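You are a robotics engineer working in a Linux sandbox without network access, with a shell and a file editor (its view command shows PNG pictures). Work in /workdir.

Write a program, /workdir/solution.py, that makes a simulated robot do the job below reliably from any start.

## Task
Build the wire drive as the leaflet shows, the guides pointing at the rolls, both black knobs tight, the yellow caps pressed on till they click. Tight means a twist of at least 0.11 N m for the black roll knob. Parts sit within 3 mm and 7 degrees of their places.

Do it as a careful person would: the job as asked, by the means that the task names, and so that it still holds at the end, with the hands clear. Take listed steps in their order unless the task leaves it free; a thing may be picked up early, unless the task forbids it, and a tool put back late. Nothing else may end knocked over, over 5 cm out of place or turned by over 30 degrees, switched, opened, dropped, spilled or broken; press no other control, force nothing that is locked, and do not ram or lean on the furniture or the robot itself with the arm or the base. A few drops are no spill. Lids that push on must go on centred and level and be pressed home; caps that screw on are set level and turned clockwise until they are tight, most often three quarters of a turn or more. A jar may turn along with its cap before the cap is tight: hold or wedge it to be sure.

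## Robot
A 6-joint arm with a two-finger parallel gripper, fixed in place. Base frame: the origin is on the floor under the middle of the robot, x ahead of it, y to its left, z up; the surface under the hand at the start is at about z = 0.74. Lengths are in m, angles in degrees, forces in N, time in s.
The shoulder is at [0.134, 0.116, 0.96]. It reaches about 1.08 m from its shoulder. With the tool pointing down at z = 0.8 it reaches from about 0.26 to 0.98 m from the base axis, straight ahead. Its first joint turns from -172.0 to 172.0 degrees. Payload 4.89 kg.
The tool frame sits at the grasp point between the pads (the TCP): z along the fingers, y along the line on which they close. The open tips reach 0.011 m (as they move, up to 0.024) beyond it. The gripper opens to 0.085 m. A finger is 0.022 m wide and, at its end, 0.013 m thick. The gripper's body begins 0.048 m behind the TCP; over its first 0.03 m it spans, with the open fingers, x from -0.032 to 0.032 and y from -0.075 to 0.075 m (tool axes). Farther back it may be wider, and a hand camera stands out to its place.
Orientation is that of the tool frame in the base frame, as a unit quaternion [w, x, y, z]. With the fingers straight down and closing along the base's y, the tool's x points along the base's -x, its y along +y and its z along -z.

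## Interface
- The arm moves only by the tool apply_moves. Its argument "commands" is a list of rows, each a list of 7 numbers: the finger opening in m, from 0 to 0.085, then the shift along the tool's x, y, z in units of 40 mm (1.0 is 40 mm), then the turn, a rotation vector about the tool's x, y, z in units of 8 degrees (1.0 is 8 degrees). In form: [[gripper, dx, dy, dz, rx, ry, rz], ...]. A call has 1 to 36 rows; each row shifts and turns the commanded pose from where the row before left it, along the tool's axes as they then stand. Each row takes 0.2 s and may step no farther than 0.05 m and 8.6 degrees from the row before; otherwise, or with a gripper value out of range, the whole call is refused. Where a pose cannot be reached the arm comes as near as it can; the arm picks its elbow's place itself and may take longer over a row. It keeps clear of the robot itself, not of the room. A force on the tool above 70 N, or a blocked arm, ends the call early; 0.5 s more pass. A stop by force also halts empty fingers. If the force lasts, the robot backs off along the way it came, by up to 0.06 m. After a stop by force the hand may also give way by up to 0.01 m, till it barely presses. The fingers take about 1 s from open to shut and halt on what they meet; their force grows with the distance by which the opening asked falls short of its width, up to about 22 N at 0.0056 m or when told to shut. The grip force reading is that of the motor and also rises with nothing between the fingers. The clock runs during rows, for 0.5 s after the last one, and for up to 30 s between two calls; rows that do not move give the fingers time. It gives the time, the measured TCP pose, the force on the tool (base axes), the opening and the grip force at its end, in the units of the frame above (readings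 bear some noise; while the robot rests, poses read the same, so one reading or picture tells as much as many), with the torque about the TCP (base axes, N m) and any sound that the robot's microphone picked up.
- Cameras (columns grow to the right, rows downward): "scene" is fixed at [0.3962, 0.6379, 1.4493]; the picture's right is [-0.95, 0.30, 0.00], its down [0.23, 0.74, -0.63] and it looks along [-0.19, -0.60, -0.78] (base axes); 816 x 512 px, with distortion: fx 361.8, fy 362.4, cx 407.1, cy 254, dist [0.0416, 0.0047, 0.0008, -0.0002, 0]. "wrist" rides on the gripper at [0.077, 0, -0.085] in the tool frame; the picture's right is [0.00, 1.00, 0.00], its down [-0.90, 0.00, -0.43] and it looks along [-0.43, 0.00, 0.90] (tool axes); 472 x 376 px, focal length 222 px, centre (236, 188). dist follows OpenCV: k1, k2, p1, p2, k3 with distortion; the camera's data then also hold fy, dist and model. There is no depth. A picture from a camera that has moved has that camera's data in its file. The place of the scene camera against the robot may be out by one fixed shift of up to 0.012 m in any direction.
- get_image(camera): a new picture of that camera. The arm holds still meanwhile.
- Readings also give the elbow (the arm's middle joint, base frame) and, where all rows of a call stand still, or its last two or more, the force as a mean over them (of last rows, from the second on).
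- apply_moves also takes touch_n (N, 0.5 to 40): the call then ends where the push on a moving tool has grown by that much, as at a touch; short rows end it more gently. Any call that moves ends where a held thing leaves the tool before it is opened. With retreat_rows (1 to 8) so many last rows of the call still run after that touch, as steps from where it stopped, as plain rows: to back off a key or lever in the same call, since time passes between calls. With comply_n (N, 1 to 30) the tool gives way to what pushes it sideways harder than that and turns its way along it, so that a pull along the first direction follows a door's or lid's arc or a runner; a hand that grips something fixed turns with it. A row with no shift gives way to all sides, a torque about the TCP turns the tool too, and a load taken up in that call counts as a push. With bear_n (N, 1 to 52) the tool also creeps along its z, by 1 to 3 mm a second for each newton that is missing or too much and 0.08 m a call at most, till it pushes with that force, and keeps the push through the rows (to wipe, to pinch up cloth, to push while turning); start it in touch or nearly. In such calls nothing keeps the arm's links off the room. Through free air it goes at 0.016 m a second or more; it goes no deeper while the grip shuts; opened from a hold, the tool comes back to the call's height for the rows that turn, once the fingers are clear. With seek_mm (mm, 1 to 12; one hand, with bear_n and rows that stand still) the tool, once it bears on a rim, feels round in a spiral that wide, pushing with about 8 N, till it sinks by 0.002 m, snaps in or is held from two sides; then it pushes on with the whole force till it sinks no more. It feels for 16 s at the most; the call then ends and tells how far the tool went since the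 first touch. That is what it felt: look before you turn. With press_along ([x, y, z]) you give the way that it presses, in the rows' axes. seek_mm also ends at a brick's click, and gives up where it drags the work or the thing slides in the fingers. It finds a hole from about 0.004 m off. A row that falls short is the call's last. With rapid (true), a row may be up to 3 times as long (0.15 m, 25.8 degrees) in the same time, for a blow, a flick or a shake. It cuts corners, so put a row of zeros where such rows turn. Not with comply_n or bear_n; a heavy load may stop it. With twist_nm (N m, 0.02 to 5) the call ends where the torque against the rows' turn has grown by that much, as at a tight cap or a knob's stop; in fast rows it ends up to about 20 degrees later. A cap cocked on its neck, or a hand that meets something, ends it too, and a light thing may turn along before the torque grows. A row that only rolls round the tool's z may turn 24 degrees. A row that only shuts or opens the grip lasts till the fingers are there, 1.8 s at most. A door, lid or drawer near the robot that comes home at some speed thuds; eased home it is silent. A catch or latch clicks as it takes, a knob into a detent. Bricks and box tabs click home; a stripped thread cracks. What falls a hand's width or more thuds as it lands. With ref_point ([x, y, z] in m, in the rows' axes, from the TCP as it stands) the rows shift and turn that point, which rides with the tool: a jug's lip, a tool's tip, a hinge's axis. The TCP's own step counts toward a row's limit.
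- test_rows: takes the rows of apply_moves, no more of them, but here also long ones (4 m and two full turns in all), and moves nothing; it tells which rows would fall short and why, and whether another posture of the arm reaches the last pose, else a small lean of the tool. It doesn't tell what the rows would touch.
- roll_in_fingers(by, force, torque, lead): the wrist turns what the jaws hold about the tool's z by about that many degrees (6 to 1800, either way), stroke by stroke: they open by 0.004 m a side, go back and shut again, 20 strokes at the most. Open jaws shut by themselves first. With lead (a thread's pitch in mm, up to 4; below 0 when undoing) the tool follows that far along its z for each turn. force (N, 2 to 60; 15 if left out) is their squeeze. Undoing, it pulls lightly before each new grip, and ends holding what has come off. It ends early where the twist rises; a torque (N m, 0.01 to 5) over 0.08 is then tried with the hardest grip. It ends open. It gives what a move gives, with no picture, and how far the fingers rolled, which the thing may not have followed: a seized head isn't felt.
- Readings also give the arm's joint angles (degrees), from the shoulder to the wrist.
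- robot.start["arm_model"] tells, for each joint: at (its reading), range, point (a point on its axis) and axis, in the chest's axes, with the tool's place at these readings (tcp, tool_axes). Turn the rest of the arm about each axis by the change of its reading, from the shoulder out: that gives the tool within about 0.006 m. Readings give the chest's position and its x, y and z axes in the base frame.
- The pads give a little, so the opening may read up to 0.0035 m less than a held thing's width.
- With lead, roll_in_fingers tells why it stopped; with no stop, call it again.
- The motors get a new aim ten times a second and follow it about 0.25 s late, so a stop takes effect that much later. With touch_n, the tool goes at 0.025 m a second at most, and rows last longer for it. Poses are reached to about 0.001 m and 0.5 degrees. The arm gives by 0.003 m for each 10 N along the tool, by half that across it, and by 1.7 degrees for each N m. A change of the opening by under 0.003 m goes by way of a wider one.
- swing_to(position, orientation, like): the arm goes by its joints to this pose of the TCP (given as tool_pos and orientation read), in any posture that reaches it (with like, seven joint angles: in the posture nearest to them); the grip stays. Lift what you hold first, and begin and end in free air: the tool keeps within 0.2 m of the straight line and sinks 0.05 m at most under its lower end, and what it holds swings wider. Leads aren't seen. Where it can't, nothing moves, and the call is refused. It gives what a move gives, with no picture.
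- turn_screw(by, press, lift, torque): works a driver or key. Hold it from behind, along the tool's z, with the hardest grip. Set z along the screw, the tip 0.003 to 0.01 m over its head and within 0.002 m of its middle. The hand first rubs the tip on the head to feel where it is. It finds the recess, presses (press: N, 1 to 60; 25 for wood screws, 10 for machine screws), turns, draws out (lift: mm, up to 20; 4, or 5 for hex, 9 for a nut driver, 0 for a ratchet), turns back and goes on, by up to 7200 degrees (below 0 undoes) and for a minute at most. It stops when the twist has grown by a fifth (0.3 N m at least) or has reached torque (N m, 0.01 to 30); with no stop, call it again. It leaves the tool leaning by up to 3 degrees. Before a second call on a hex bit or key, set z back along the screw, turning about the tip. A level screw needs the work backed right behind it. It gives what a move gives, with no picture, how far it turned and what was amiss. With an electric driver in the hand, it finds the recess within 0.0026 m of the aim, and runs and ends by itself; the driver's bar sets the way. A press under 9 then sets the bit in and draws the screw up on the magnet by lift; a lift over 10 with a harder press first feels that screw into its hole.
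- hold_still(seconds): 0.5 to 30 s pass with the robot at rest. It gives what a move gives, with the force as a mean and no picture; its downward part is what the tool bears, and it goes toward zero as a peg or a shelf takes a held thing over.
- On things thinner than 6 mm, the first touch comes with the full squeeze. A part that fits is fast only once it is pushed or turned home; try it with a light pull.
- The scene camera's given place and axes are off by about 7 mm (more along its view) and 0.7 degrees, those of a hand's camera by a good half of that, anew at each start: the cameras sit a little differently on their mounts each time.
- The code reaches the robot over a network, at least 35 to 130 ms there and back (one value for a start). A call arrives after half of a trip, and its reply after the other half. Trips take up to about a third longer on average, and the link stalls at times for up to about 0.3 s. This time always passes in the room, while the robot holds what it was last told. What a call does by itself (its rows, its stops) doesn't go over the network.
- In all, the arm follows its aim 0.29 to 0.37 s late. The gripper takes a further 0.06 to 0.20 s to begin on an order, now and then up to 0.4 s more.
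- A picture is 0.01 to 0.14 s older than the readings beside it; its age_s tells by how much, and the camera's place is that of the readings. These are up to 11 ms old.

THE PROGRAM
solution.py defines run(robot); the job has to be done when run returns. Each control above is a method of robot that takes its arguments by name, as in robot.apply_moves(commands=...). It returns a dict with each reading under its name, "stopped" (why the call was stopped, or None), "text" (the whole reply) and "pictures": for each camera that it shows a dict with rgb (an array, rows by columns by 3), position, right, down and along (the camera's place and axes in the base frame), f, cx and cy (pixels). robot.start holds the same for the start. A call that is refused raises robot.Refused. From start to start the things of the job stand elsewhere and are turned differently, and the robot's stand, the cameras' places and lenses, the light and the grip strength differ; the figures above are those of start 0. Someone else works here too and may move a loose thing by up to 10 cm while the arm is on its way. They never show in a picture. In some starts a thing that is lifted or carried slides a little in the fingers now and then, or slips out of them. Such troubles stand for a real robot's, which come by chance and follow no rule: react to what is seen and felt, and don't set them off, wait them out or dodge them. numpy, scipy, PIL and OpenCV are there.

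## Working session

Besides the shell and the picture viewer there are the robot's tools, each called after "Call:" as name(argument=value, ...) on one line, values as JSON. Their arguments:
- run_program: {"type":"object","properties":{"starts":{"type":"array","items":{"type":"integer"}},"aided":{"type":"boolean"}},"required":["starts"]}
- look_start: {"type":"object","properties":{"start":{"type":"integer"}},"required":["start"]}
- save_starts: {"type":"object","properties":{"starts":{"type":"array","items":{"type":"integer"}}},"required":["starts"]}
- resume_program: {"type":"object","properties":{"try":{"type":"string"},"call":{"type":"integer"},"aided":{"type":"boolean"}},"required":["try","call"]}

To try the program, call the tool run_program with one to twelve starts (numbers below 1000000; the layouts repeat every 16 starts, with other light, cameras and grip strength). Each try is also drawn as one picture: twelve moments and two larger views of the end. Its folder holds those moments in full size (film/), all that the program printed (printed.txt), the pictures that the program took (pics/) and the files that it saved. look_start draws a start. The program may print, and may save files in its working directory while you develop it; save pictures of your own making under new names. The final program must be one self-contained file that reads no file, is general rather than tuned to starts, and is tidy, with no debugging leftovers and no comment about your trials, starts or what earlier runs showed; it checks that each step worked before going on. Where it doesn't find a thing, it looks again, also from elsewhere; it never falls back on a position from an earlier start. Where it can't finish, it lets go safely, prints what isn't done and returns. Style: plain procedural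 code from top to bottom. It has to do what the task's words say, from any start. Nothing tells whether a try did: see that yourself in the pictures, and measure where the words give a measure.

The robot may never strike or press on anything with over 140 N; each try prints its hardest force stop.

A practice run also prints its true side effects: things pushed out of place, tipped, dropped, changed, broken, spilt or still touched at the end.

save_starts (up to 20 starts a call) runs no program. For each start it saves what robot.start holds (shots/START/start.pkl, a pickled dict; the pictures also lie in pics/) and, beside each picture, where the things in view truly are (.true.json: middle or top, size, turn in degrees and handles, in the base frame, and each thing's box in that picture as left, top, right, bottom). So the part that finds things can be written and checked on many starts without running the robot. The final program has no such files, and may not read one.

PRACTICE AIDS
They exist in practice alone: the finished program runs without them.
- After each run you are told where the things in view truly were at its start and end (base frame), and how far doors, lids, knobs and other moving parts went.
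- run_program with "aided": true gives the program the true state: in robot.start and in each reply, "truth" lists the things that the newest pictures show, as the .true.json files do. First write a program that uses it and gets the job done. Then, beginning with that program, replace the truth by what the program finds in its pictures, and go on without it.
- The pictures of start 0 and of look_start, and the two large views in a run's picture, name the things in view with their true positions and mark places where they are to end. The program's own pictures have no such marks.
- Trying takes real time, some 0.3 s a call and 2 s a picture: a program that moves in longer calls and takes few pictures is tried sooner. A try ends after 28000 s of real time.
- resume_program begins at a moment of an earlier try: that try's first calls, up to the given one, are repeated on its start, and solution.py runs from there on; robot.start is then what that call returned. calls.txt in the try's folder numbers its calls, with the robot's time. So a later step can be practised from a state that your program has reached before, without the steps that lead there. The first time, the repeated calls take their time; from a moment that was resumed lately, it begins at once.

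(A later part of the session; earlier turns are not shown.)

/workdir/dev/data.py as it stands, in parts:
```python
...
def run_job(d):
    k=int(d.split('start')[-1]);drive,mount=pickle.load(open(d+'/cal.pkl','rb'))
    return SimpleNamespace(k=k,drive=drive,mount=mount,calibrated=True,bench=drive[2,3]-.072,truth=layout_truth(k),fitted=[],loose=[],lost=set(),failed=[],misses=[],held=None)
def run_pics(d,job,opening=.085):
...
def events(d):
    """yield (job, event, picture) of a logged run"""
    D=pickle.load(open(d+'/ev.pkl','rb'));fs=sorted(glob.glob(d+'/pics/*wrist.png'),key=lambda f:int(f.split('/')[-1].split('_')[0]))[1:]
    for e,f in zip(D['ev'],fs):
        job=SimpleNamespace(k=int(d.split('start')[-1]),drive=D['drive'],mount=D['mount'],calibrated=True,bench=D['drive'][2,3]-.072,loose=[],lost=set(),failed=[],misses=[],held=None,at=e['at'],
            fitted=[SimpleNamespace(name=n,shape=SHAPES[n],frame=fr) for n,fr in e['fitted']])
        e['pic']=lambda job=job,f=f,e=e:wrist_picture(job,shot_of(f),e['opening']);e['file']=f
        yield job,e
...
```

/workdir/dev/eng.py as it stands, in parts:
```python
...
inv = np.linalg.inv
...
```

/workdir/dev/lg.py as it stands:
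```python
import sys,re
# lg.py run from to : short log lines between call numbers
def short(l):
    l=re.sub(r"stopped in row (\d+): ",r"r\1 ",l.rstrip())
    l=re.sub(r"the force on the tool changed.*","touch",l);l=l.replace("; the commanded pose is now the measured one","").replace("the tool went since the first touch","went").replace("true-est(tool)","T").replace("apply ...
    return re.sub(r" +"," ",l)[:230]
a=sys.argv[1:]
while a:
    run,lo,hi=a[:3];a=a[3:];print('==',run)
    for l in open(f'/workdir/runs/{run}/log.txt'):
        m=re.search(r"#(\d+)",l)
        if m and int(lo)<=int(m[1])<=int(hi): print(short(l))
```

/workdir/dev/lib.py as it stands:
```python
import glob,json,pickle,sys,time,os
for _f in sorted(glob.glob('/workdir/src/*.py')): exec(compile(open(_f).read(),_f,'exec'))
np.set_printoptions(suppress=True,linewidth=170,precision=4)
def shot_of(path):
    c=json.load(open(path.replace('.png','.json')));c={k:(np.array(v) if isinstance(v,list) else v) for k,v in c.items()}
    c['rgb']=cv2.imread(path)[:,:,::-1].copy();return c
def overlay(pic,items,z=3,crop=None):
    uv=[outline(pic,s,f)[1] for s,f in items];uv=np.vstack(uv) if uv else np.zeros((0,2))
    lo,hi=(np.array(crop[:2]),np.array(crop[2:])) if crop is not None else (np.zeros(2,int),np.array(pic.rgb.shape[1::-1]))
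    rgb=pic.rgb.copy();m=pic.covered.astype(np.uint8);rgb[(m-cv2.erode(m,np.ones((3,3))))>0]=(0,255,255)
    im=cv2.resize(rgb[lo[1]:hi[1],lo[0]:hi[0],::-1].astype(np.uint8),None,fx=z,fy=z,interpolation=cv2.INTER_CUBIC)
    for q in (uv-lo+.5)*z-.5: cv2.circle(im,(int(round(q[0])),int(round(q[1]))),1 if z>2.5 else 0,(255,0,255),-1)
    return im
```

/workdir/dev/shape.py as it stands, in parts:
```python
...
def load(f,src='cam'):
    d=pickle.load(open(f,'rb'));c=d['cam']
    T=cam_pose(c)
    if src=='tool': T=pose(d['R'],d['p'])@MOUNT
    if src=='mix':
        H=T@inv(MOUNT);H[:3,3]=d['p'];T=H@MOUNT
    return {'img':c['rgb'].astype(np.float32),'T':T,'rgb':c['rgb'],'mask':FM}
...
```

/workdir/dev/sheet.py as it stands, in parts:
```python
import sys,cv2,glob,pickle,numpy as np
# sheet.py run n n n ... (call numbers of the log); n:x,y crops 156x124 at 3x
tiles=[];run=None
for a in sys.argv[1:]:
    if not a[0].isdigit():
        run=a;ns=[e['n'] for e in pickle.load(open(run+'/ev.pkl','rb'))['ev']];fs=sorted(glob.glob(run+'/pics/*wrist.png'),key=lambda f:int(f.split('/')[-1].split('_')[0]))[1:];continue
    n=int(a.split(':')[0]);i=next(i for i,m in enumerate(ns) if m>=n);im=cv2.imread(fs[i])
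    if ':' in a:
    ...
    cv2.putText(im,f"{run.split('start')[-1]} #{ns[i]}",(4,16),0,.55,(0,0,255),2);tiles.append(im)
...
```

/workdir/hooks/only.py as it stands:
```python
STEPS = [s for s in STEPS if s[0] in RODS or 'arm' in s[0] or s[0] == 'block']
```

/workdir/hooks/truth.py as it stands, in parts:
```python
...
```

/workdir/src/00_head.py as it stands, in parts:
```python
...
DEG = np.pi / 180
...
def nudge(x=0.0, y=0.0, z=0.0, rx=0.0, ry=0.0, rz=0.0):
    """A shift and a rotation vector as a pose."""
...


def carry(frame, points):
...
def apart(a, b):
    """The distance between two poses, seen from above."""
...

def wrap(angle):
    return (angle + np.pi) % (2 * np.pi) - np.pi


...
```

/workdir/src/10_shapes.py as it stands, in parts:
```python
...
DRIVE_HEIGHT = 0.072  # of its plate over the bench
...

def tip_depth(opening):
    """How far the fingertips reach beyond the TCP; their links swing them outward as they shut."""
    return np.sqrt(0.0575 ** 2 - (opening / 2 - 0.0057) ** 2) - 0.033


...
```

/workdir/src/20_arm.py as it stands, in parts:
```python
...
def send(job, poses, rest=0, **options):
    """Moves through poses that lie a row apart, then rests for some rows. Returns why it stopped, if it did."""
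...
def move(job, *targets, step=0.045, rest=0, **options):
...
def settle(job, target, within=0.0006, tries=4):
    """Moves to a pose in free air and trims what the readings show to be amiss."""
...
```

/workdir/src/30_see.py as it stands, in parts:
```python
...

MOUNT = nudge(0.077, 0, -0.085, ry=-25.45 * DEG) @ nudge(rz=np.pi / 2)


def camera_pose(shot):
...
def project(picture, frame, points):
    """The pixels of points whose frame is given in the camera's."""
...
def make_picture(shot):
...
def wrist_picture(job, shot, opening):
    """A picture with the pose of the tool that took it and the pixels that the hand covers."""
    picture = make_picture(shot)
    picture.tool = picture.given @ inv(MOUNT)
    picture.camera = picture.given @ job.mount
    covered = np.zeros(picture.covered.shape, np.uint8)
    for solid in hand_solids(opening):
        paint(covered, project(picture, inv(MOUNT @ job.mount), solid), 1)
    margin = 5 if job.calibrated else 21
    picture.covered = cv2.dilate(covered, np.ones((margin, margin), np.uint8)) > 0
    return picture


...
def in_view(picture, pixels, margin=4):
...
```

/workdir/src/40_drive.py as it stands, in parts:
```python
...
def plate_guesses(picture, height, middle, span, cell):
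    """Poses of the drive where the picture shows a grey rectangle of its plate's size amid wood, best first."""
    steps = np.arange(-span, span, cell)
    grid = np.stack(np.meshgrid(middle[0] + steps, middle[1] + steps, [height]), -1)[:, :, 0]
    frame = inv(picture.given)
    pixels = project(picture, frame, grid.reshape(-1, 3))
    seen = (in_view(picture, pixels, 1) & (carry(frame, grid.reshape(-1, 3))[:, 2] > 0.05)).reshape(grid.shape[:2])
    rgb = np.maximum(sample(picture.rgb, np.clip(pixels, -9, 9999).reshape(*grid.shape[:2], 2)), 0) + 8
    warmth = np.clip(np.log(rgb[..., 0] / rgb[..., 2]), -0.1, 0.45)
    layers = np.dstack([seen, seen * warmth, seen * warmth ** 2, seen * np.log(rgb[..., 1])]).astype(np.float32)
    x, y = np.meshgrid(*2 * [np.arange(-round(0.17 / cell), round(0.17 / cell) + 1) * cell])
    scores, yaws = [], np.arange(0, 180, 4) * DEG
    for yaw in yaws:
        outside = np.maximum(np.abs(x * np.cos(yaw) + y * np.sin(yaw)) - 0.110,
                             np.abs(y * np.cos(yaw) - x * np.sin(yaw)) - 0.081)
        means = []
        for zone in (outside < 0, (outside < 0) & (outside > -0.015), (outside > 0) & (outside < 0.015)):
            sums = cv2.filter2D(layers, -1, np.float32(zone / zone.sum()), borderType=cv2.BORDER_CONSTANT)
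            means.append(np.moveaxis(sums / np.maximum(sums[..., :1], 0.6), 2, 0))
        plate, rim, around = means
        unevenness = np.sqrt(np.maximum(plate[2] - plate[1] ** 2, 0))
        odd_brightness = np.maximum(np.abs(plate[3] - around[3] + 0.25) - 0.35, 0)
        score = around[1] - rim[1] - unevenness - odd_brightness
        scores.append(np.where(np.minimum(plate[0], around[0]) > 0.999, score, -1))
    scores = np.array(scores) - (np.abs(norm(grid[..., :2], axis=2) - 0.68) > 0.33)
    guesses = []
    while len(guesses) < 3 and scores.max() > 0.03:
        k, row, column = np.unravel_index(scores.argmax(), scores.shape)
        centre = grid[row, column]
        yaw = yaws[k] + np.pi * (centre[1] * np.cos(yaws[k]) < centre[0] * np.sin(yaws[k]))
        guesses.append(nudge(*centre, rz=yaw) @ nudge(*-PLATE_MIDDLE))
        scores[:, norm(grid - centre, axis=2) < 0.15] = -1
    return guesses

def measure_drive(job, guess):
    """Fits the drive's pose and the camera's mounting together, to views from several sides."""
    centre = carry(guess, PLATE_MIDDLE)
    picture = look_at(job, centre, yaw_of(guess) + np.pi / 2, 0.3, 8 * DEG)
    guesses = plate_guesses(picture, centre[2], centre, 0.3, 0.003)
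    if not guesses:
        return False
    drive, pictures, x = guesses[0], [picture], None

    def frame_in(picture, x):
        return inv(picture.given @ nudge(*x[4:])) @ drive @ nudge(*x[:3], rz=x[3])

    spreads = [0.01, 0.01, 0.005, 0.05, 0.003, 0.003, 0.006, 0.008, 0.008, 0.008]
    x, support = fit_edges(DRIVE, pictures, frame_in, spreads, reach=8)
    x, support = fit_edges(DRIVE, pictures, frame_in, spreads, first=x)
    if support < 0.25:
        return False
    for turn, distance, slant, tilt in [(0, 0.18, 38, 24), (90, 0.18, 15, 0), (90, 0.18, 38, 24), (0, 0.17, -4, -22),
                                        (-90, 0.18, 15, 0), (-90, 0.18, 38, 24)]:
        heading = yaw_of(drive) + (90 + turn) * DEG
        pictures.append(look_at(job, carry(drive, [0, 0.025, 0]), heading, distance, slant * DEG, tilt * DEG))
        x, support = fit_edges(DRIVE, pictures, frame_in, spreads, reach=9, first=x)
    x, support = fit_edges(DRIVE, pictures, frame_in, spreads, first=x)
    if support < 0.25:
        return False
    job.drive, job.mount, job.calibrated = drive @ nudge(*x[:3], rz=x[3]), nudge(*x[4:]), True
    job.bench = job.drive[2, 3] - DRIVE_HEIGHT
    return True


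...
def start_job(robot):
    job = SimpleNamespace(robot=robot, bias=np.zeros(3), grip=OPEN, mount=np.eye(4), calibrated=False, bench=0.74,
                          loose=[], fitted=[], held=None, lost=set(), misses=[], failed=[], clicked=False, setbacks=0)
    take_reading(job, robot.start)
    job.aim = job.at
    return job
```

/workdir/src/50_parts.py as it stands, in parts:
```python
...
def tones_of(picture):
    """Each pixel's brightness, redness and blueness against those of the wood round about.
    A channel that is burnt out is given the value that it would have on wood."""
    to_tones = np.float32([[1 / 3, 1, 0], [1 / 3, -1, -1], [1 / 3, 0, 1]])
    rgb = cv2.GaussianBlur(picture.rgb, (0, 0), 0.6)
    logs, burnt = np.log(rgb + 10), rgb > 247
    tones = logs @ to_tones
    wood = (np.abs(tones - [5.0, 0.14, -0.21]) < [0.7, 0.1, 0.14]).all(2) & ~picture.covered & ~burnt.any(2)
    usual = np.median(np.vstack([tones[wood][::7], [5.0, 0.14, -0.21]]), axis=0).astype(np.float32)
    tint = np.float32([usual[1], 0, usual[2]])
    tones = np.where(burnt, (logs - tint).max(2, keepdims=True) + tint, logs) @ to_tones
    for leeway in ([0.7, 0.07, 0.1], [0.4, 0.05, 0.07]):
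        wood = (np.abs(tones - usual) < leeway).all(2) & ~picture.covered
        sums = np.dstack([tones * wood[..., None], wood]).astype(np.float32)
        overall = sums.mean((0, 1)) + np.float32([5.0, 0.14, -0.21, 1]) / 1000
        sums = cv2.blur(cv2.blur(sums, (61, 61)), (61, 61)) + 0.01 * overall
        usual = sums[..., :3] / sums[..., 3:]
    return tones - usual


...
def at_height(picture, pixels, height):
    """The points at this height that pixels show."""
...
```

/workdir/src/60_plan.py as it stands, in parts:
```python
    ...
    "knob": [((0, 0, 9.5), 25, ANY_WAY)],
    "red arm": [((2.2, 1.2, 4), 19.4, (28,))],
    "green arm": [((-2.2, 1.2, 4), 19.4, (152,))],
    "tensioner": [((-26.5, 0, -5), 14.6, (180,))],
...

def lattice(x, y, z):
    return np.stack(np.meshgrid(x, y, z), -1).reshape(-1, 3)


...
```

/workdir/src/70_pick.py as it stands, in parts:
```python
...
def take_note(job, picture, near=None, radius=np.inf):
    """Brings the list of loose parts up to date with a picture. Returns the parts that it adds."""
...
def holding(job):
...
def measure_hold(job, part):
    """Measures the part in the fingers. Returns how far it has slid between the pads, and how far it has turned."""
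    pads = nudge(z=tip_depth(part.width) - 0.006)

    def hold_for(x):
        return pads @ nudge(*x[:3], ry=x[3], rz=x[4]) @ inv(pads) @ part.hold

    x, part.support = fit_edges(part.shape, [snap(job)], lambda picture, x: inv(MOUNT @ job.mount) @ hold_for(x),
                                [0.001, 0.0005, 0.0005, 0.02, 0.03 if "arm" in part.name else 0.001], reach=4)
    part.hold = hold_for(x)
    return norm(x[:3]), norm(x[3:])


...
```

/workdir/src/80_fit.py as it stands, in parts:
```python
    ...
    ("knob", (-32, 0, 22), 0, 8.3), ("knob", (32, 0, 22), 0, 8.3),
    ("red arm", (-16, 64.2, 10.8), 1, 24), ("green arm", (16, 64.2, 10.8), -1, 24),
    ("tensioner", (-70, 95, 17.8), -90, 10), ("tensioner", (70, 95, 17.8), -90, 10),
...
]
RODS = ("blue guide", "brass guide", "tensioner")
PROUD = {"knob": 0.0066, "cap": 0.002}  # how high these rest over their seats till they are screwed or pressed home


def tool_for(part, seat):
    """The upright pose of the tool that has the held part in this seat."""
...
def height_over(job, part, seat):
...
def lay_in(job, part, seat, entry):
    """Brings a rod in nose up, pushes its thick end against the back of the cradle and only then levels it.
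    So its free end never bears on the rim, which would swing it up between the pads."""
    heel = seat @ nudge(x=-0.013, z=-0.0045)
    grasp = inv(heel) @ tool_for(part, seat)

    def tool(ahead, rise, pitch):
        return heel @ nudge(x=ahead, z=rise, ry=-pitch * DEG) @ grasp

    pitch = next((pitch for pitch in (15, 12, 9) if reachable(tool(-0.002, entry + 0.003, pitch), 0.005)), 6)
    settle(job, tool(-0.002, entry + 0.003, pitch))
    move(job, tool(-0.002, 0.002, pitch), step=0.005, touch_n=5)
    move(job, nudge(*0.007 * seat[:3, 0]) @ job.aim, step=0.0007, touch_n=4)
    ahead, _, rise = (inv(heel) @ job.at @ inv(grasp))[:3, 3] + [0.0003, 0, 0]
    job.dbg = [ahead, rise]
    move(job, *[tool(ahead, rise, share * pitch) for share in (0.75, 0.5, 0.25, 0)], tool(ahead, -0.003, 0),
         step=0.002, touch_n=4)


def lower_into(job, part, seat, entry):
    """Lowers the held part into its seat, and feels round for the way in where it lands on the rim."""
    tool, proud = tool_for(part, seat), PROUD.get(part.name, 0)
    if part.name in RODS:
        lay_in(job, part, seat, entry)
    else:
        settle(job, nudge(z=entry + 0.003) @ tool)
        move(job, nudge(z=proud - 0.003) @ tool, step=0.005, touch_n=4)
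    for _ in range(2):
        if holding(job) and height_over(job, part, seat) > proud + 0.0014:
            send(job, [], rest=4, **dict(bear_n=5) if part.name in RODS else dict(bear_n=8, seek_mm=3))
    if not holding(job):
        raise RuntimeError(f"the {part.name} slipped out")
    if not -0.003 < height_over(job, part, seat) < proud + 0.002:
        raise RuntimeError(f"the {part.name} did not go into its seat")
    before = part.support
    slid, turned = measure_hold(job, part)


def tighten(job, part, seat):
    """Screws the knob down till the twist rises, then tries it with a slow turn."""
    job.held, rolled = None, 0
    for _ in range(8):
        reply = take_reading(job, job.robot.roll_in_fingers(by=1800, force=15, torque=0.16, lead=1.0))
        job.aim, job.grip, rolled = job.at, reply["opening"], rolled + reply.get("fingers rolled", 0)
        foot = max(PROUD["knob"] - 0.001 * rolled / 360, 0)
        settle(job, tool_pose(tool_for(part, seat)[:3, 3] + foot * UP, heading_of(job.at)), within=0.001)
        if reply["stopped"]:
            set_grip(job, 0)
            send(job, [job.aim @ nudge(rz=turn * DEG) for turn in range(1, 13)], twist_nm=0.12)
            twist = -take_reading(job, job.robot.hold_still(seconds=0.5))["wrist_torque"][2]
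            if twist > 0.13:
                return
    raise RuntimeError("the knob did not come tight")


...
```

```bash
cd /workdir
python3 dev/lg.py 018_start77 70 140 | grep -v "inspect\|follow\|grip \|put down\|n': 3" | cut -c1-140 | head -40; grep -h "laid" runs/018_start{64,65,72,76}/log.txt | tr -s ' '
```

```text
== 018_start77
 156.2 #71 hold slid 0.4 turned 0.1 s0.36 op14.4 T [-0.9 0.3 -0.1] dyaw -0 tilt=6
 156.2 #71 lowered [-0.8 0.2 1.6 0.4 -6.2 -0. ]
 160.0 #74 SEAT blue guide True s0.51 [-0. 0.2 0.7 -0.4] T [-0.2 0.1 -0.6] dyaw -0 tilt=0 cpu 53
 170.5 #79 !! pick_up the brass guide is no longer where it was seen
 189.3 #91 hold slid 0.4 turned 0.2 s0.33 op14.4 T [0.2 0.8 0.2] dyaw -0 tilt=91
 196.1 #94 hold slid 0.2 turned 0.2 s0.47 op14.4 T [1.5 0.1 0.1] dyaw -0 tilt=90
 197.9 #96 {'touch_n': 5} uv [116. 19. 32.] op 0.0144 F [-0.4, 0.2, 0.0] r3 touch
 199.4 #97 {'touch_n': 4} uv [115. 19. 32.] op 0.0144 F [-0.9, 0.6, 0.1] r6 touch
 201.2 #98 {'touch_n': 4} uv [115. 19. 32.] op 0.0144 F [-0.9, -0.8, 1.0] r2 touch
 202.2 #98 laid [-0.3 2.5] [ -2.4 0.2 5.4 0.2 -13.5 0.1]
 205.3 #100 !! lower_into the brass guide did not go into its seat 0.0144
 227.0 #113 hold slid 0.4 turned 0.5 s0.37 op14.5 T [ 1.2 0.8 -0.4] dyaw -0 tilt=89
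 232.0 #116 hold slid 0.2 turned 0.3 s0.45 op14.5 T [ 1.9 -0.1 -1. ] dyaw 1 tilt=89
 236.5 #120 {'touch_n': 4} uv [114. 18. 33.] op 0.0145 F [0.2, -1.2, -0.7] r8 touch
 238.6 #121 {'touch_n': 4} uv [113. 18. 35.] op 0.0145 F [-0.4, 0.3, -0.6] r5 touch
 240.1 #121 laid [-0. 2.5] [-2. 0.4 4.9 0.3 -8.3 -0.5]
 243.2 #123 !! lower_into the brass guide did not go into its seat 0.0145
 266.6 #137 hold slid 0.2 turned 0.1 s0.36 op14.2 T [1.2 0.9 0. ] dyaw -0 tilt=90
 271.7 #140 hold slid 0.2 turned 0.1 s0.47 op14.2 T [ 1.5 0.3 -0.3] dyaw -0 tilt=90
 163.1 #64 laid [-0.4 2.1] [ -1.2 0.2 5.1 0.1 -10.9 -0.1]
 202.5 #86 laid [-0.5 1.6] [-0.5 -0.1 0.4 -0. 0.2 0. ]
 237.1 #107 laid [-0.1 1.7] [-0.6 0.6 -0.7 -0.1 0.5 0.2]
 372.4 #185 laid [-0.5 1.7] [ -1.4 0.1 4.8 -0.5 -10.4 0.2]
 415.0 #207 laid [-0.7 1.8] [-0.2 -0.2 2. 0.1 -1.5 -0.2]
 446.7 #229 laid [0.2 2. ] [ 0.2 0. 2.8 0.3 -1.6 0. ]
 176.0 #68 laid [-0.2 2.4] [ 0.1 -0.1 0.8 -0.2 -0.1 0.1]
 218.7 #91 laid [0. 1.8] [-0.3 -0.2 -0.3 0.5 0.1 -0.3]
 356.3 #167 laid [0.8 2.7] [ 0.3 0.3 3.5 0.1 -5.7 0.3]
 394.8 #191 laid [0.4 2.4] [0.3 0.1 1. 0. 0.6 0.3]
 154.2 #66 laid [0.5 2.8] [ 0.2 0.1 0.3 -0. 0.1 -0.2]
 216.6 #100 laid [-0.4 2.1] [-1.2 -0.4 2.9 -0.3 -5.5 0.3]
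 423.5 #204 laid [-0. 2.1] [-0.5 -0.3 3.3 -0. -1.1 -0.1]
 461.3 #227 laid [-0.5 2.9] [-0.4 -0.3 0.1 -0. -1.2 -0. ]
 152.8 #67 laid [0.1 1.8] [ -1.5 -0.3 5.6 -0.1 -12.8 -0.2]
 191.4 #91 laid [-0.1 2.3] [ 0.1 -0.4 0.7 0.3 -0.6 0.1]
 227.1 #112 laid [-0.2 1.8] [-1.1 -0.3 4.3 0.2 -7.8 0. ]
 451.4 #241 laid [1.6 2.8] [ 1.3 -0.2 -0.5 -0.3 -0.6 -0.1]
 487.2 #263 laid [0. 2.4] [ 0.1 -0.7 -0.1 0.3 -1.3 -0.5]
```

```bash
cd /workdir; for s in 64 65 67 72 76 77 78; do awk '/inspect/{arm=index($0," arm")} arm&&/hold slid/{a=$0; sub(/.*hold slid/,"",a); sub(/true-est\(tool\)/,"",a); sub(/op[0-9.]+/,"",a);sub(/turned/,"",a); sub(/dyaw/,"d",a); sub(/\[.*\]/,"",a); sub(/tilt=/,"t",a); buf=buf "|" a} arm&&/seek/{buf=buf " SEEK"} arm&&/lowered/{match($0,/\[.*\]/); n=split(substr($0,RSTART+1,RLENGTH-2),q," "); buf=buf " low z" q[3] " y" q[6]} arm&&/SEAT|!!/{a=$0; sub(/.*SEAT/,"",a); sub(/true-est\(tool\) \[.*\]/,"",a); sub(/tilt.*/,"",a);sub(/.*!!.*the (red|green)/,"!!",a); print "'$s'", buf, a; buf=""}' runs/018_start$s/log.txt | tr -s ' '; done | cut -c1-210; python3 dev/lg.py 018_start68 14 32 | cut -c1-200
```

```text
64 | 0.3 0.4 s0.57 d -1 t0| 0.8 3.1 s0.35 d -6 t13 !! arm has slid in the fingers 0.0197
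64 | 0.4 0.2 s0.61 d -1 t0| 0.4 0.3 s0.59 d -0 t0| 0.1 0.9 s0.59 d -0 t0 low z-0.2 y-1. red arm True s0.65 [-0.1 0.4 -0.2 -0.7] dyaw -1 
64 | 0.4 1.0 s0.58 d -0 t0| 0.1 0.5 s0.56 d 0 t0| 0.2 0.4 s0.57 d -1 t0 low z0.2 y0.3 green arm True s0.63 [-0. 0.1 -0.9 0.3] dyaw -0 
65 | 0.7 0.5 s0.63 d -0 t0| 0.4 0.7 s0.61 d 0 t0| 0.0 0.2 s0.60 d 0 t0 low z0.6 y-0.2 red arm True s0.61 [ 0. -0. -0.8 0.1] dyaw 0 
65 | 0.3 0.7 s0.56 d -0 t0| 0.5 0.6 s0.60 d 0 t0| 0.1 0.2 s0.57 d -0 t0 SEEK| 0.9 2.5 s0.37 d 4 t0 low z-0.6 y1.6 green arm True s0.45 [-0.1 0. -0.4 2.2] dyaw 6 
67 | 0.6 0.3 s0.50 d -1 t0| 0.6 0.5 s0.45 d -1 t1| 0.1 0.6 s0.47 d -1 t0 low z0.5 y-0.6 red arm True s0.50 [-0.2 0.2 -0.6 -0.3] dyaw -1 
67 | 0.2 1.0 s0.46 d 0 t0| 0.7 0.4 s0.42 d 0 t0| 0.8 0.3 s0.45 d 1 t0 low z0. y0.2 green arm True s0.50 [ 0.7 -0.5 -0.8 0.3] dyaw 1 
72 | 0.3 0.3 s0.55 d 0 t0| 0.3 0.8 s0.59 d 0 t0| 0.6 0.4 s0.58 d -0 t1 SEEK| 0.7 2.9 s0.36 d -3 t0 low z-0.3 y-2.5 red arm True s0.43 [-0.2 -0. -0.6 -3.4] dyaw -6 
72 !! arm 0.0
72 | 1.3 1.1 s0.61 d 0 t0| 0.5 1.0 s0.55 d -0 t0 SEEK| 1.1 1.9 s0.32 d 6 t0 low z-0.3 y1.3 green arm True s0.44 [-0. 0.1 -0. 3.1] dyaw 7 
76 | 0.7 0.1 s0.47 d 1 t0| 1.0 2.5 s0.25 d -7 t12 !! arm has slid in the fingers 0.0195
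76 | 0.3 0.2 s0.52 d 0 t0| 1.6 1.1 s0.26 d -9 t19 !! arm has slid in the fingers 0.0195
76 | 0.4 0.6 s0.56 d -0 t0| 0.1 0.1 s0.54 d -0 t0 SEEK| 0.9 2.0 s0.28 d -6 t0 low z-0.4 y-0.8 red arm True s0.39 [-0.6 -0.4 -0.3 -3.5] dyaw -7 
76 | 0.7 0.5 s0.57 d 0 t0| 0.5 2.2 s0.27 d 7 t18 !! arm has slid in the fingers 0.0194
76 | 0.6 0.3 s0.59 d 0 t0| 0.6 3.4 s0.32 d 5 t9 !! arm has slid in the fingers 0.0196
76 | 0.3 0.7 s0.57 d 0 t0| 0.9 2.1 s0.26 d 6 t10 SEEK SEEK| 0.4 2.0 s0.38 d 4 t0 low z-0.9 y1.6 green arm True s0.41 [ 0.2 -0.2 -0.3 2.4] dyaw 5 
77 | 0.4 0.3 s0.50 d -1 t0| 0.9 0.7 s0.47 d -0 t0 SEEK| 0.8 2.6 s0.28 d -5 t0 low z-0.5 y-2.5 red arm True s0.34 [-0.2 -0.1 -0.8 -4.4] dyaw -7 
77 | 0.2 0.3 s0.52 d -0 t0| 0.4 0.3 s0.44 d -0 t0 SEEK| 0.8 2.1 s0.27 d 4 t0 low z-0.2 y0.5 green arm True s0.36 [ 0.4 -0.5 -0.7 2. ] dyaw 5 
78 | 0.4 1.0 s0.54 d -0 t0| 0.7 4.5 s0.42 d -2 t4 !! arm has slid in the fingers 0.0195
78 | 0.6 0.6 s0.61 d 0 t0| 0.4 2.8 s0.34 d -4 t6 SEEK| 0.5 1.8 s0.42 d -4 t0 low z-1.8 y-1.3 red arm True s0.60 [-0.3 -0.4 -0.8 -4.4] dyaw -5 
78 | 0.3 1.2 s0.55 d 0 t0| 0.4 2.5 s0.35 d 3 t4 !! arm has slid in the fingers 0.0195
78 | 0.6 1.5 s0.53 d 0 t0| 0.7 2.9 s0.41 d 3 t4 SEEK| 0.6 2.9 s0.52 d 1 t0 low z-1.2 y2.5 green arm True s0.60 [ 0.1 -0.7 -0.4 2.6] dyaw 3 
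== 018_start68
 44.4 #14 drive [ 0.5306 -0.3303 0.8119] -89.97
 52.6 #16 survey (-0.39, 0.03, 0, 0.35, 8, 0) 7
 58.2 #18 survey (-0.15, 0.03, 0, 0.35, 8, 0) 7
 61.6 #20 survey (0.15, 0.03, 0, 0.35, 8, 0) 7
 65.9 #22 survey (0.39, 0.03, 0, 0.35, 8, 0) 7
 68.4 #24 survey (0.33, 0.22, 0, 0.33, 12, 0) 7
 71.9 #26 survey (0, 0.22, 0, 0.33, 5, -5) 7
 75.2 #28 survey (-0.33, 0.22, 0, 0.33, 12, 0) 7 ['block', 'blue guide', 'cap', 'gear', 'knob', 'red arm', 'roll']
 81.0 #31 inspect block [-97. 233.] f0.56 s0.65 c0.00 v1.00 q9.5 -> None
```

```bash
cd /workdir; python3 dev/sheet.py runs/018_start68 14 16 20 31; python3 dev/lg.py 018_start68 0 16 | cut -c1-200;  python3 dev/lg.py 018_start68 32 60 | cut -c1-100 | head -8
```

```text
== 018_start68
 44.4 #14 drive [ 0.5306 -0.3303 0.8119] -89.97
 52.6 #16 survey (-0.39, 0.03, 0, 0.35, 8, 0) 7
== 018_start68
 84.8 #33 survey (-0.11, 0.03, -80, 0.28, 35, 15) 6
 89.7 #35 survey (0, -0.06, 0, 0.26, 30, 10) 6
 97.8 #37 survey (0.11, 0.03, 80, 0.28, 35, 15) 6
 100.5 #39 survey (0.1, 0.16, 70, 0.26, 10, 0) 6
 106.2 #41 survey (-0.1, 0.16, -70, 0.26, 10, 0) 6
 109.9 #43 survey (-0.39, 0.03, 0, 0.35, 8, 0) 8
 116.3 #45 inspect block [-97. 233.] f0.65 s0.60 c0.00 v1.00 q8.2 -> None
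```

View /workdir/v/a.png

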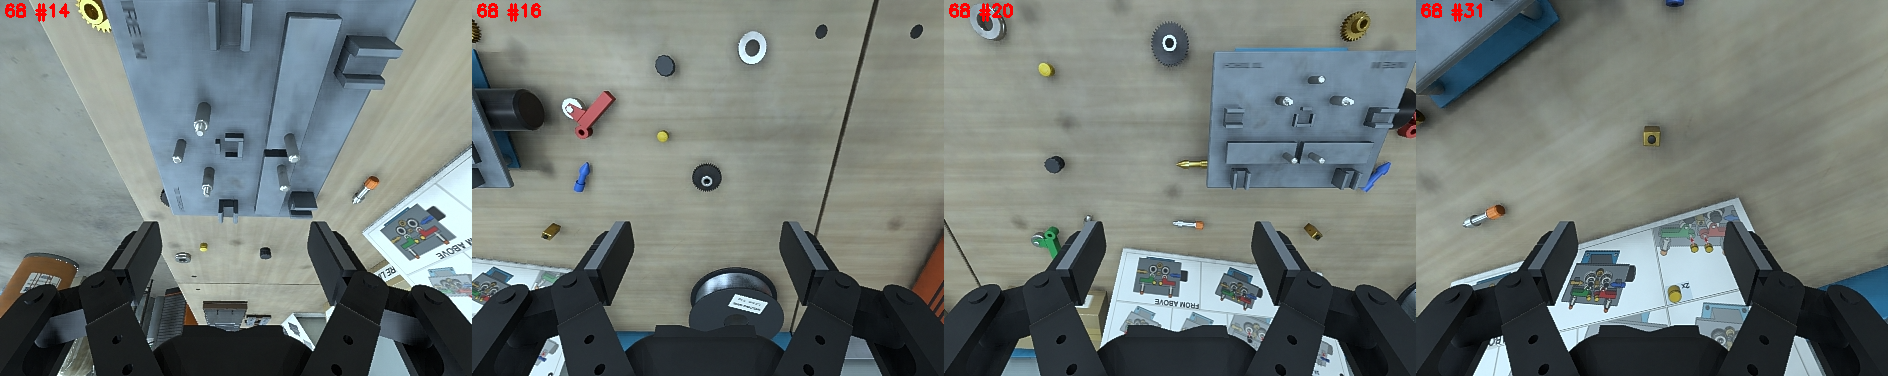

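```bash
cd /workdir; cat > dev/t14.py <<'EOF'
exec(open('/workdir/dev/data.py').read())
to=np.float32([[1/3,1,0],[1/3,-1,-1],[1/3,0,1]])
rows=[]
for d in sorted(glob.glob('/workdir/runs/01[578]_*')):
    out=[]
    for job,e in events(d):
        if 'survey' in e['tags']:
            p=e['pic']();t=np.log(p.rgb+10)@to
            pts=at_height(p,np.moveaxis(np.indices(p.covered.shape)[::-1],0,-1),job.bench);u,v,_=np.moveaxis(carry(inv(job.drive),pts),-1,0)
            m=(abs(u)<.55)&(abs(u)>.17)&(v>-.08)&(v<.28)&~p.covered
            out.append(np.median(t[m],0))
            if len(out)==7:break
    out=np.array(out);rows.append([job.k,*np.median(out,0),*np.ptp(out,axis=0)])
rows=np.array(rows);np.set_printoptions(suppress=True,precision=2,linewidth=150)
print(rows.min(0),rows.max(0),rows.std(0));print(rows[np.argsort(rows[:,2])][[0,1,2,3,-2,-1]]);print(rows[np.argsort(rows[:,3])][[0,1,-2,-1]])
EOF
OMP_NUM_THREADS=1 python3 dev/t14.py
```

```text
[32.    4.92 -0.04 -0.3   0.08  0.    0.01] [78.    5.32  0.19 -0.07  0.31  0.01  0.03] [13.45  0.1   0.04  0.04  0.06  0.    0.  ]
[[68.    5.05 -0.04 -0.07  0.19  0.    0.01]
 [32.    5.32  0.09 -0.2   0.31  0.01  0.02]
 [46.    5.15  0.09 -0.16  0.11  0.    0.01]
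 [56.    5.09  0.1  -0.16  0.19  0.01  0.03]
 [54.    5.11  0.17 -0.26  0.11  0.01  0.02]
 [62.    5.04  0.19 -0.25  0.11  0.    0.02]]
[[72.    5.14  0.16 -0.3   0.11  0.01  0.02]
 [78.    5.08  0.16 -0.28  0.1   0.    0.01]
 [46.    5.15  0.09 -0.16  0.11  0.    0.01]
 [68.    5.05 -0.04 -0.07  0.19  0.    0.01]]
```

```bash
cd /workdir; cat dev/lib.py | cut -c1-220; python3 - <<'EOF'
p='src/40_drive.py';s=open(p).read()
s=s.replace('''    warmth = np.clip(np.log(rgb[..., 0] / rgb[..., 2]), -0.1, 0.45)
''','''    warmth = np.log(rgb[..., 0] / rgb[..., 2])
    in_reach = np.abs(norm(grid[..., :2], axis=2) - 0.68) < 0.33
    warmth = np.clip(warmth - np.percentile(warmth[seen & in_reach], 70), -0.45, 0.1)
''').replace("scores = np.array(scores) - (np.abs(norm(grid[..., :2], axis=2) - 0.68) > 0.33)","scores = np.array(scores) - ~in_reach")
open(p,'w').write(s)
EOF
cat > dev/t15.py <<'EOF'
exec(open('/workdir/dev/data.py').read())
rng=np.random.default_rng(0);res=[]
for d in sorted(glob.glob('/workdir/runs/01[578]_*')):
    drive=pickle.load(open(d+'/ev.pkl','rb'))['drive'];sh=shot_of(sorted(glob.glob(d+'/pics/*scene.png'))[0]);out=[]
    for g in ([1,1,1],[.8,1,1.2],[1.2,1,.75]):
        s=dict(sh,rgb=np.clip(sh['rgb']*np.array(g),0,255));G=plate_guesses(make_picture(s),.812,[0,0],1.15,.006)
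        out.append(next((i for i,q in enumerate(G) if apart(q,drive)<.05),9))
    print(d[-2:],*out,end=' | ',flush=True)
EOF
OMP_NUM_THREADS=1 timeout 570 python3 dev/t15.py
```

```text
import glob,json,pickle,sys,time,os
for _f in sorted(glob.glob('/workdir/src/*.py')): exec(compile(open(_f).read(),_f,'exec'))
np.set_printoptions(suppress=True,linewidth=170,precision=4)
def shot_of(path):
    c=json.load(open(path.replace('.png','.json')));c={k:(np.array(v) if isinstance(v,list) else v) for k,v in c.items()}
    c['rgb']=cv2.imread(path)[:,:,::-1].copy();return c
def overlay(pic,items,z=3,crop=None):
    uv=[outline(pic,s,f)[1] for s,f in items];uv=np.vstack(uv) if uv else np.zeros((0,2))
    lo,hi=(np.array(crop[:2]),np.array(crop[2:])) if crop is not None else (np.zeros(2,int),np.array(pic.rgb.shape[1::-1]))
    rgb=pic.rgb.copy();m=pic.covered.astype(np.uint8);rgb[(m-cv2.erode(m,np.ones((3,3))))>0]=(0,255,255)
    im=cv2.resize(rgb[lo[1]:hi[1],lo[0]:hi[0],::-1].astype(np.uint8),None,fx=z,fy=z,interpolation=cv2.INTER_CUBIC)
    for q in (uv-lo+.5)*z-.5: cv2.circle(im,(int(round(q[0])),int(round(q[1]))),1 if z>2.5 else 0,(255,0,255),-1)
    return im
32 0 0 0 | 33 0 0 0 | 34 0 0 0 | 36 0 0 0 | 37 0 0 0 | 41 0 0 0 | 43 0 0 0 | 46 0 0 0 | 49 0 0 0 | 50 0 0 0 | 51 0 0 0 | 52 0 0 0 | 54 0 0 0 | 55 0 0 0 | 56 0 0 0 | 
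```

```bash
cd /workdir; python3 - <<'EOF'
p='src/60_plan.py';s=open(p).read()
s=s.replace('[((2.2, 1.2, 4), 19.4, (28,))]','[((-46, -5.65, 2.5), 14.5, (180,))]').replace('[((-2.2, 1.2, 4), 19.4, (152,))]','[((46, -5.65, 2.5), 14.5, (0,))]')
a=s.index('def lattice');b=s.index('@cache')
lat=s[a:b];s=s[:a]+s[b:]
open(p,'w').write(s)
p='src/00_head.py';s=open(p).read()
s=s.replace('def wrap(',lat+'def wrap(');open(p,'w').write(s)
p='src/70_pick.py';s=open(p).read()
s=s.replace(', ry=x[3], rz=x[4])',', ry=x[3])').replace(', 0.02, 0.03 if "arm" in part.name else 0.001]',', 0.02]').replace('norm(x[3:])','abs(x[3])')
open(p,'w').write(s)
p='src/30_see.py';s=open(p).read()
s=s.replace('''    picture.camera = picture.given @ job.mount
''','''    picture.camera, picture.wood = picture.given @ job.mount, job.wood
''').replace('margin = 5 if job.calibrated else 21','margin = 5 if job.views else 21')
s=s.replace('''ry=-25.45 * DEG) @ nudge(rz=np.pi / 2)
''','''ry=-25.45 * DEG) @ nudge(rz=np.pi / 2)
TONES = np.float32([[1 / 3, 1, 0], [1 / 3, -1, -1], [1 / 3, 0, 1]])  # brightness, redness and blueness from log RGB
''')
open(p,'w').write(s)
p='src/40_drive.py';s=open(p).read()
s=s.replace('''def measure_drive(''','''def wood_tones(drive, picture):
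    """The tones of the bench on either side of the drive, in this light."""
    spots = lattice(np.r_[-0.4:-0.16:0.005, 0.16:0.4:0.005], np.r_[-0.08:0.24:0.005], -DRIVE_HEIGHT)
    pixels = project(picture, inv(picture.given) @ drive, spots)
    x, y = pixels[in_view(picture, pixels)].round().astype(int).T
    return np.median(np.log(picture.rgb[y, x] + 10) @ TONES, axis=0)


def measure_drive(''')
s=s.replace('''    job.drive, job.mount, job.calibrated = drive @ nudge(*x[:3], rz=x[3]), nudge(*x[4:]), True
    job.bench = job.drive[2, 3] - DRIVE_HEIGHT
''','''    job.drive, job.mount, job.views = drive @ nudge(*x[:3], rz=x[3]), nudge(*x[4:]), pictures[1:]
    job.bench, job.wood = job.drive[2, 3] - DRIVE_HEIGHT, wood_tones(job.drive, picture)
''').replace('mount=np.eye(4), calibrated=False, bench=0.74,','mount=np.eye(4), views=[], wood=None, bench=0.74,')
open(p,'w').write(s)
p='src/50_parts.py';s=open(p).read()
s=s.replace('''    to_tones = np.float32([[1 / 3, 1, 0], [1 / 3, -1, -1], [1 / 3, 0, 1]])
''','').replace('to_tones','TONES').replace('tones - [5.0, 0.14, -0.21]','tones - picture.wood').replace('[::7], [5.0, 0.14, -0.21]]','[::7], picture.wood]').replace('np.float32([5.0, 0.14, -0.21, 1])','np.float32([*picture.wood, 1])')
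open(p,'w').write(s)
p='src/80_fit.py';s=open(p).read()
a=s.index('    ahead, _, rise =');b=s.index('def tighten')
s=s[:a]+'''    ahead, _, rise = (inv(heel) @ job.at @ inv(grasp))[:3, 3]
    job.dbg = [ahead, rise]
    move(job, *[tool(ahead, rise, angle) for angle in np.linspace(pitch, 0, 9)[1:]], rest=5, bear_n=4)


def slip_on(job, part, seat, entry):
    """Lowers a part onto its pin or into its socket, and feels round for the way in where it lands on the rim.
    An arm that binds on its pin is only eased on, as feeling round would swing it."""
    tool, proud = tool_for(part, seat), PROUD.get(part.name, 0)
    settle(job, nudge(z=entry + 0.003) @ tool)
    move(job, nudge(z=proud - 0.003) @ tool, step=0.005, touch_n=4)
    for _ in range(5 if part.name in ARMS else 2):
        height = height_over(job, part, seat)
        if not holding(job) or height < proud + 0.0014:
            return
        if part.name in ARMS and height < entry - 0.003:
            move(job, nudge(z=-height - 0.003) @ job.aim, step=0.003, touch_n=5)
        else:
            send(job, [], rest=3, bear_n=8, seek_mm=3)


def lower_into(job, part, seat, entry):
    (lay_in if part.name in RODS else slip_on)(job, part, seat, entry)
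    if not holding(job):
        raise RuntimeError(f"the {part.name} slipped out")
    if not -0.003 < height_over(job, part, seat) < PROUD.get(part.name, 0) + 0.002:
        raise RuntimeError(f"the {part.name} did not go into its seat")
    measure_hold(job, part)


'''+s[b:]
s=s.replace('''RODS = ("blue guide", "brass guide", "tensioner")
''','').replace('10.8), 1, 24)','10.8), 1.5, 24)').replace('10.8), -1, 24)','10.8), -1.5, 24)')
open(p,'w').write(s)
p='src/10_shapes.py';s=open(p).read()
s=s.replace('''

def tip_depth''','''RODS = ("blue guide", "brass guide", "tensioner")
ARMS = ("red arm", "green arm")


def tip_depth''',1)
open(p,'w').write(s)
p='dev/data.py';s=open(p).read()
s=s.replace("calibrated=True,bench=drive[2,3]-.072","views=[1],wood=np.float32([5.05,.14,-.21]),bench=drive[2,3]-.072")
s=s.replace('''    for e,f in zip(D['ev'],fs):
        job=SimpleNamespace(k=int(d.split('start')[-1]),drive=D['drive'],mount=D['mount'],calibrated=True,''','''    j0=SimpleNamespace(mount=np.eye(4),views=[],wood=None);cal=[f for e,f in zip(D['ev'],fs) if 'measure_drive' in e['tags']][-7:]
    cal=[wrist_picture(j0,shot_of(f),.085) for f in cal];wood=wood_tones(D['drive'],cal[0])
    for e,f in zip(D['ev'],fs):
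        job=SimpleNamespace(k=int(d.split('start')[-1]),drive=D['drive'],mount=D['mount'],views=cal[1:],wood=wood,''')
open(p,'w').write(s)
EOF
cat > dev/t16.py <<'EOF'
exec(open('/workdir/dev/data.py').read())
for d in sys.argv[1:]:
    J=None
    for job,e in events(d):
        if 'survey' in e['tags'] and e['n']<29:
            J=J or job;take_note(J,e['pic']())
    print(d,J.wood,sorted(p.name for p in J.loose))
EOF
OMP_NUM_THREADS=1 python3 dev/t16.py runs/018_start68 runs/015_start32
```

```text
runs/018_start68 [ 5.0012 -0.0328 -0.0699] ['block', 'blue guide', 'brass guide', 'cap', 'cap', 'gear', 'gear', 'gear', 'green arm', 'knob', 'knob', 'pinion', 'red arm', 'roll', 'roll', 'tensioner', 'tensioner']
runs/015_start32 [ 5.334   0.0934 -0.1997] ['block', 'blue guide', 'brass guide', 'cap', 'cap', 'gear', 'gear', 'green arm', 'knob', 'knob', 'pinion', 'red arm', 'roll', 'roll', 'roll', 'tensioner', 'tensioner']
```

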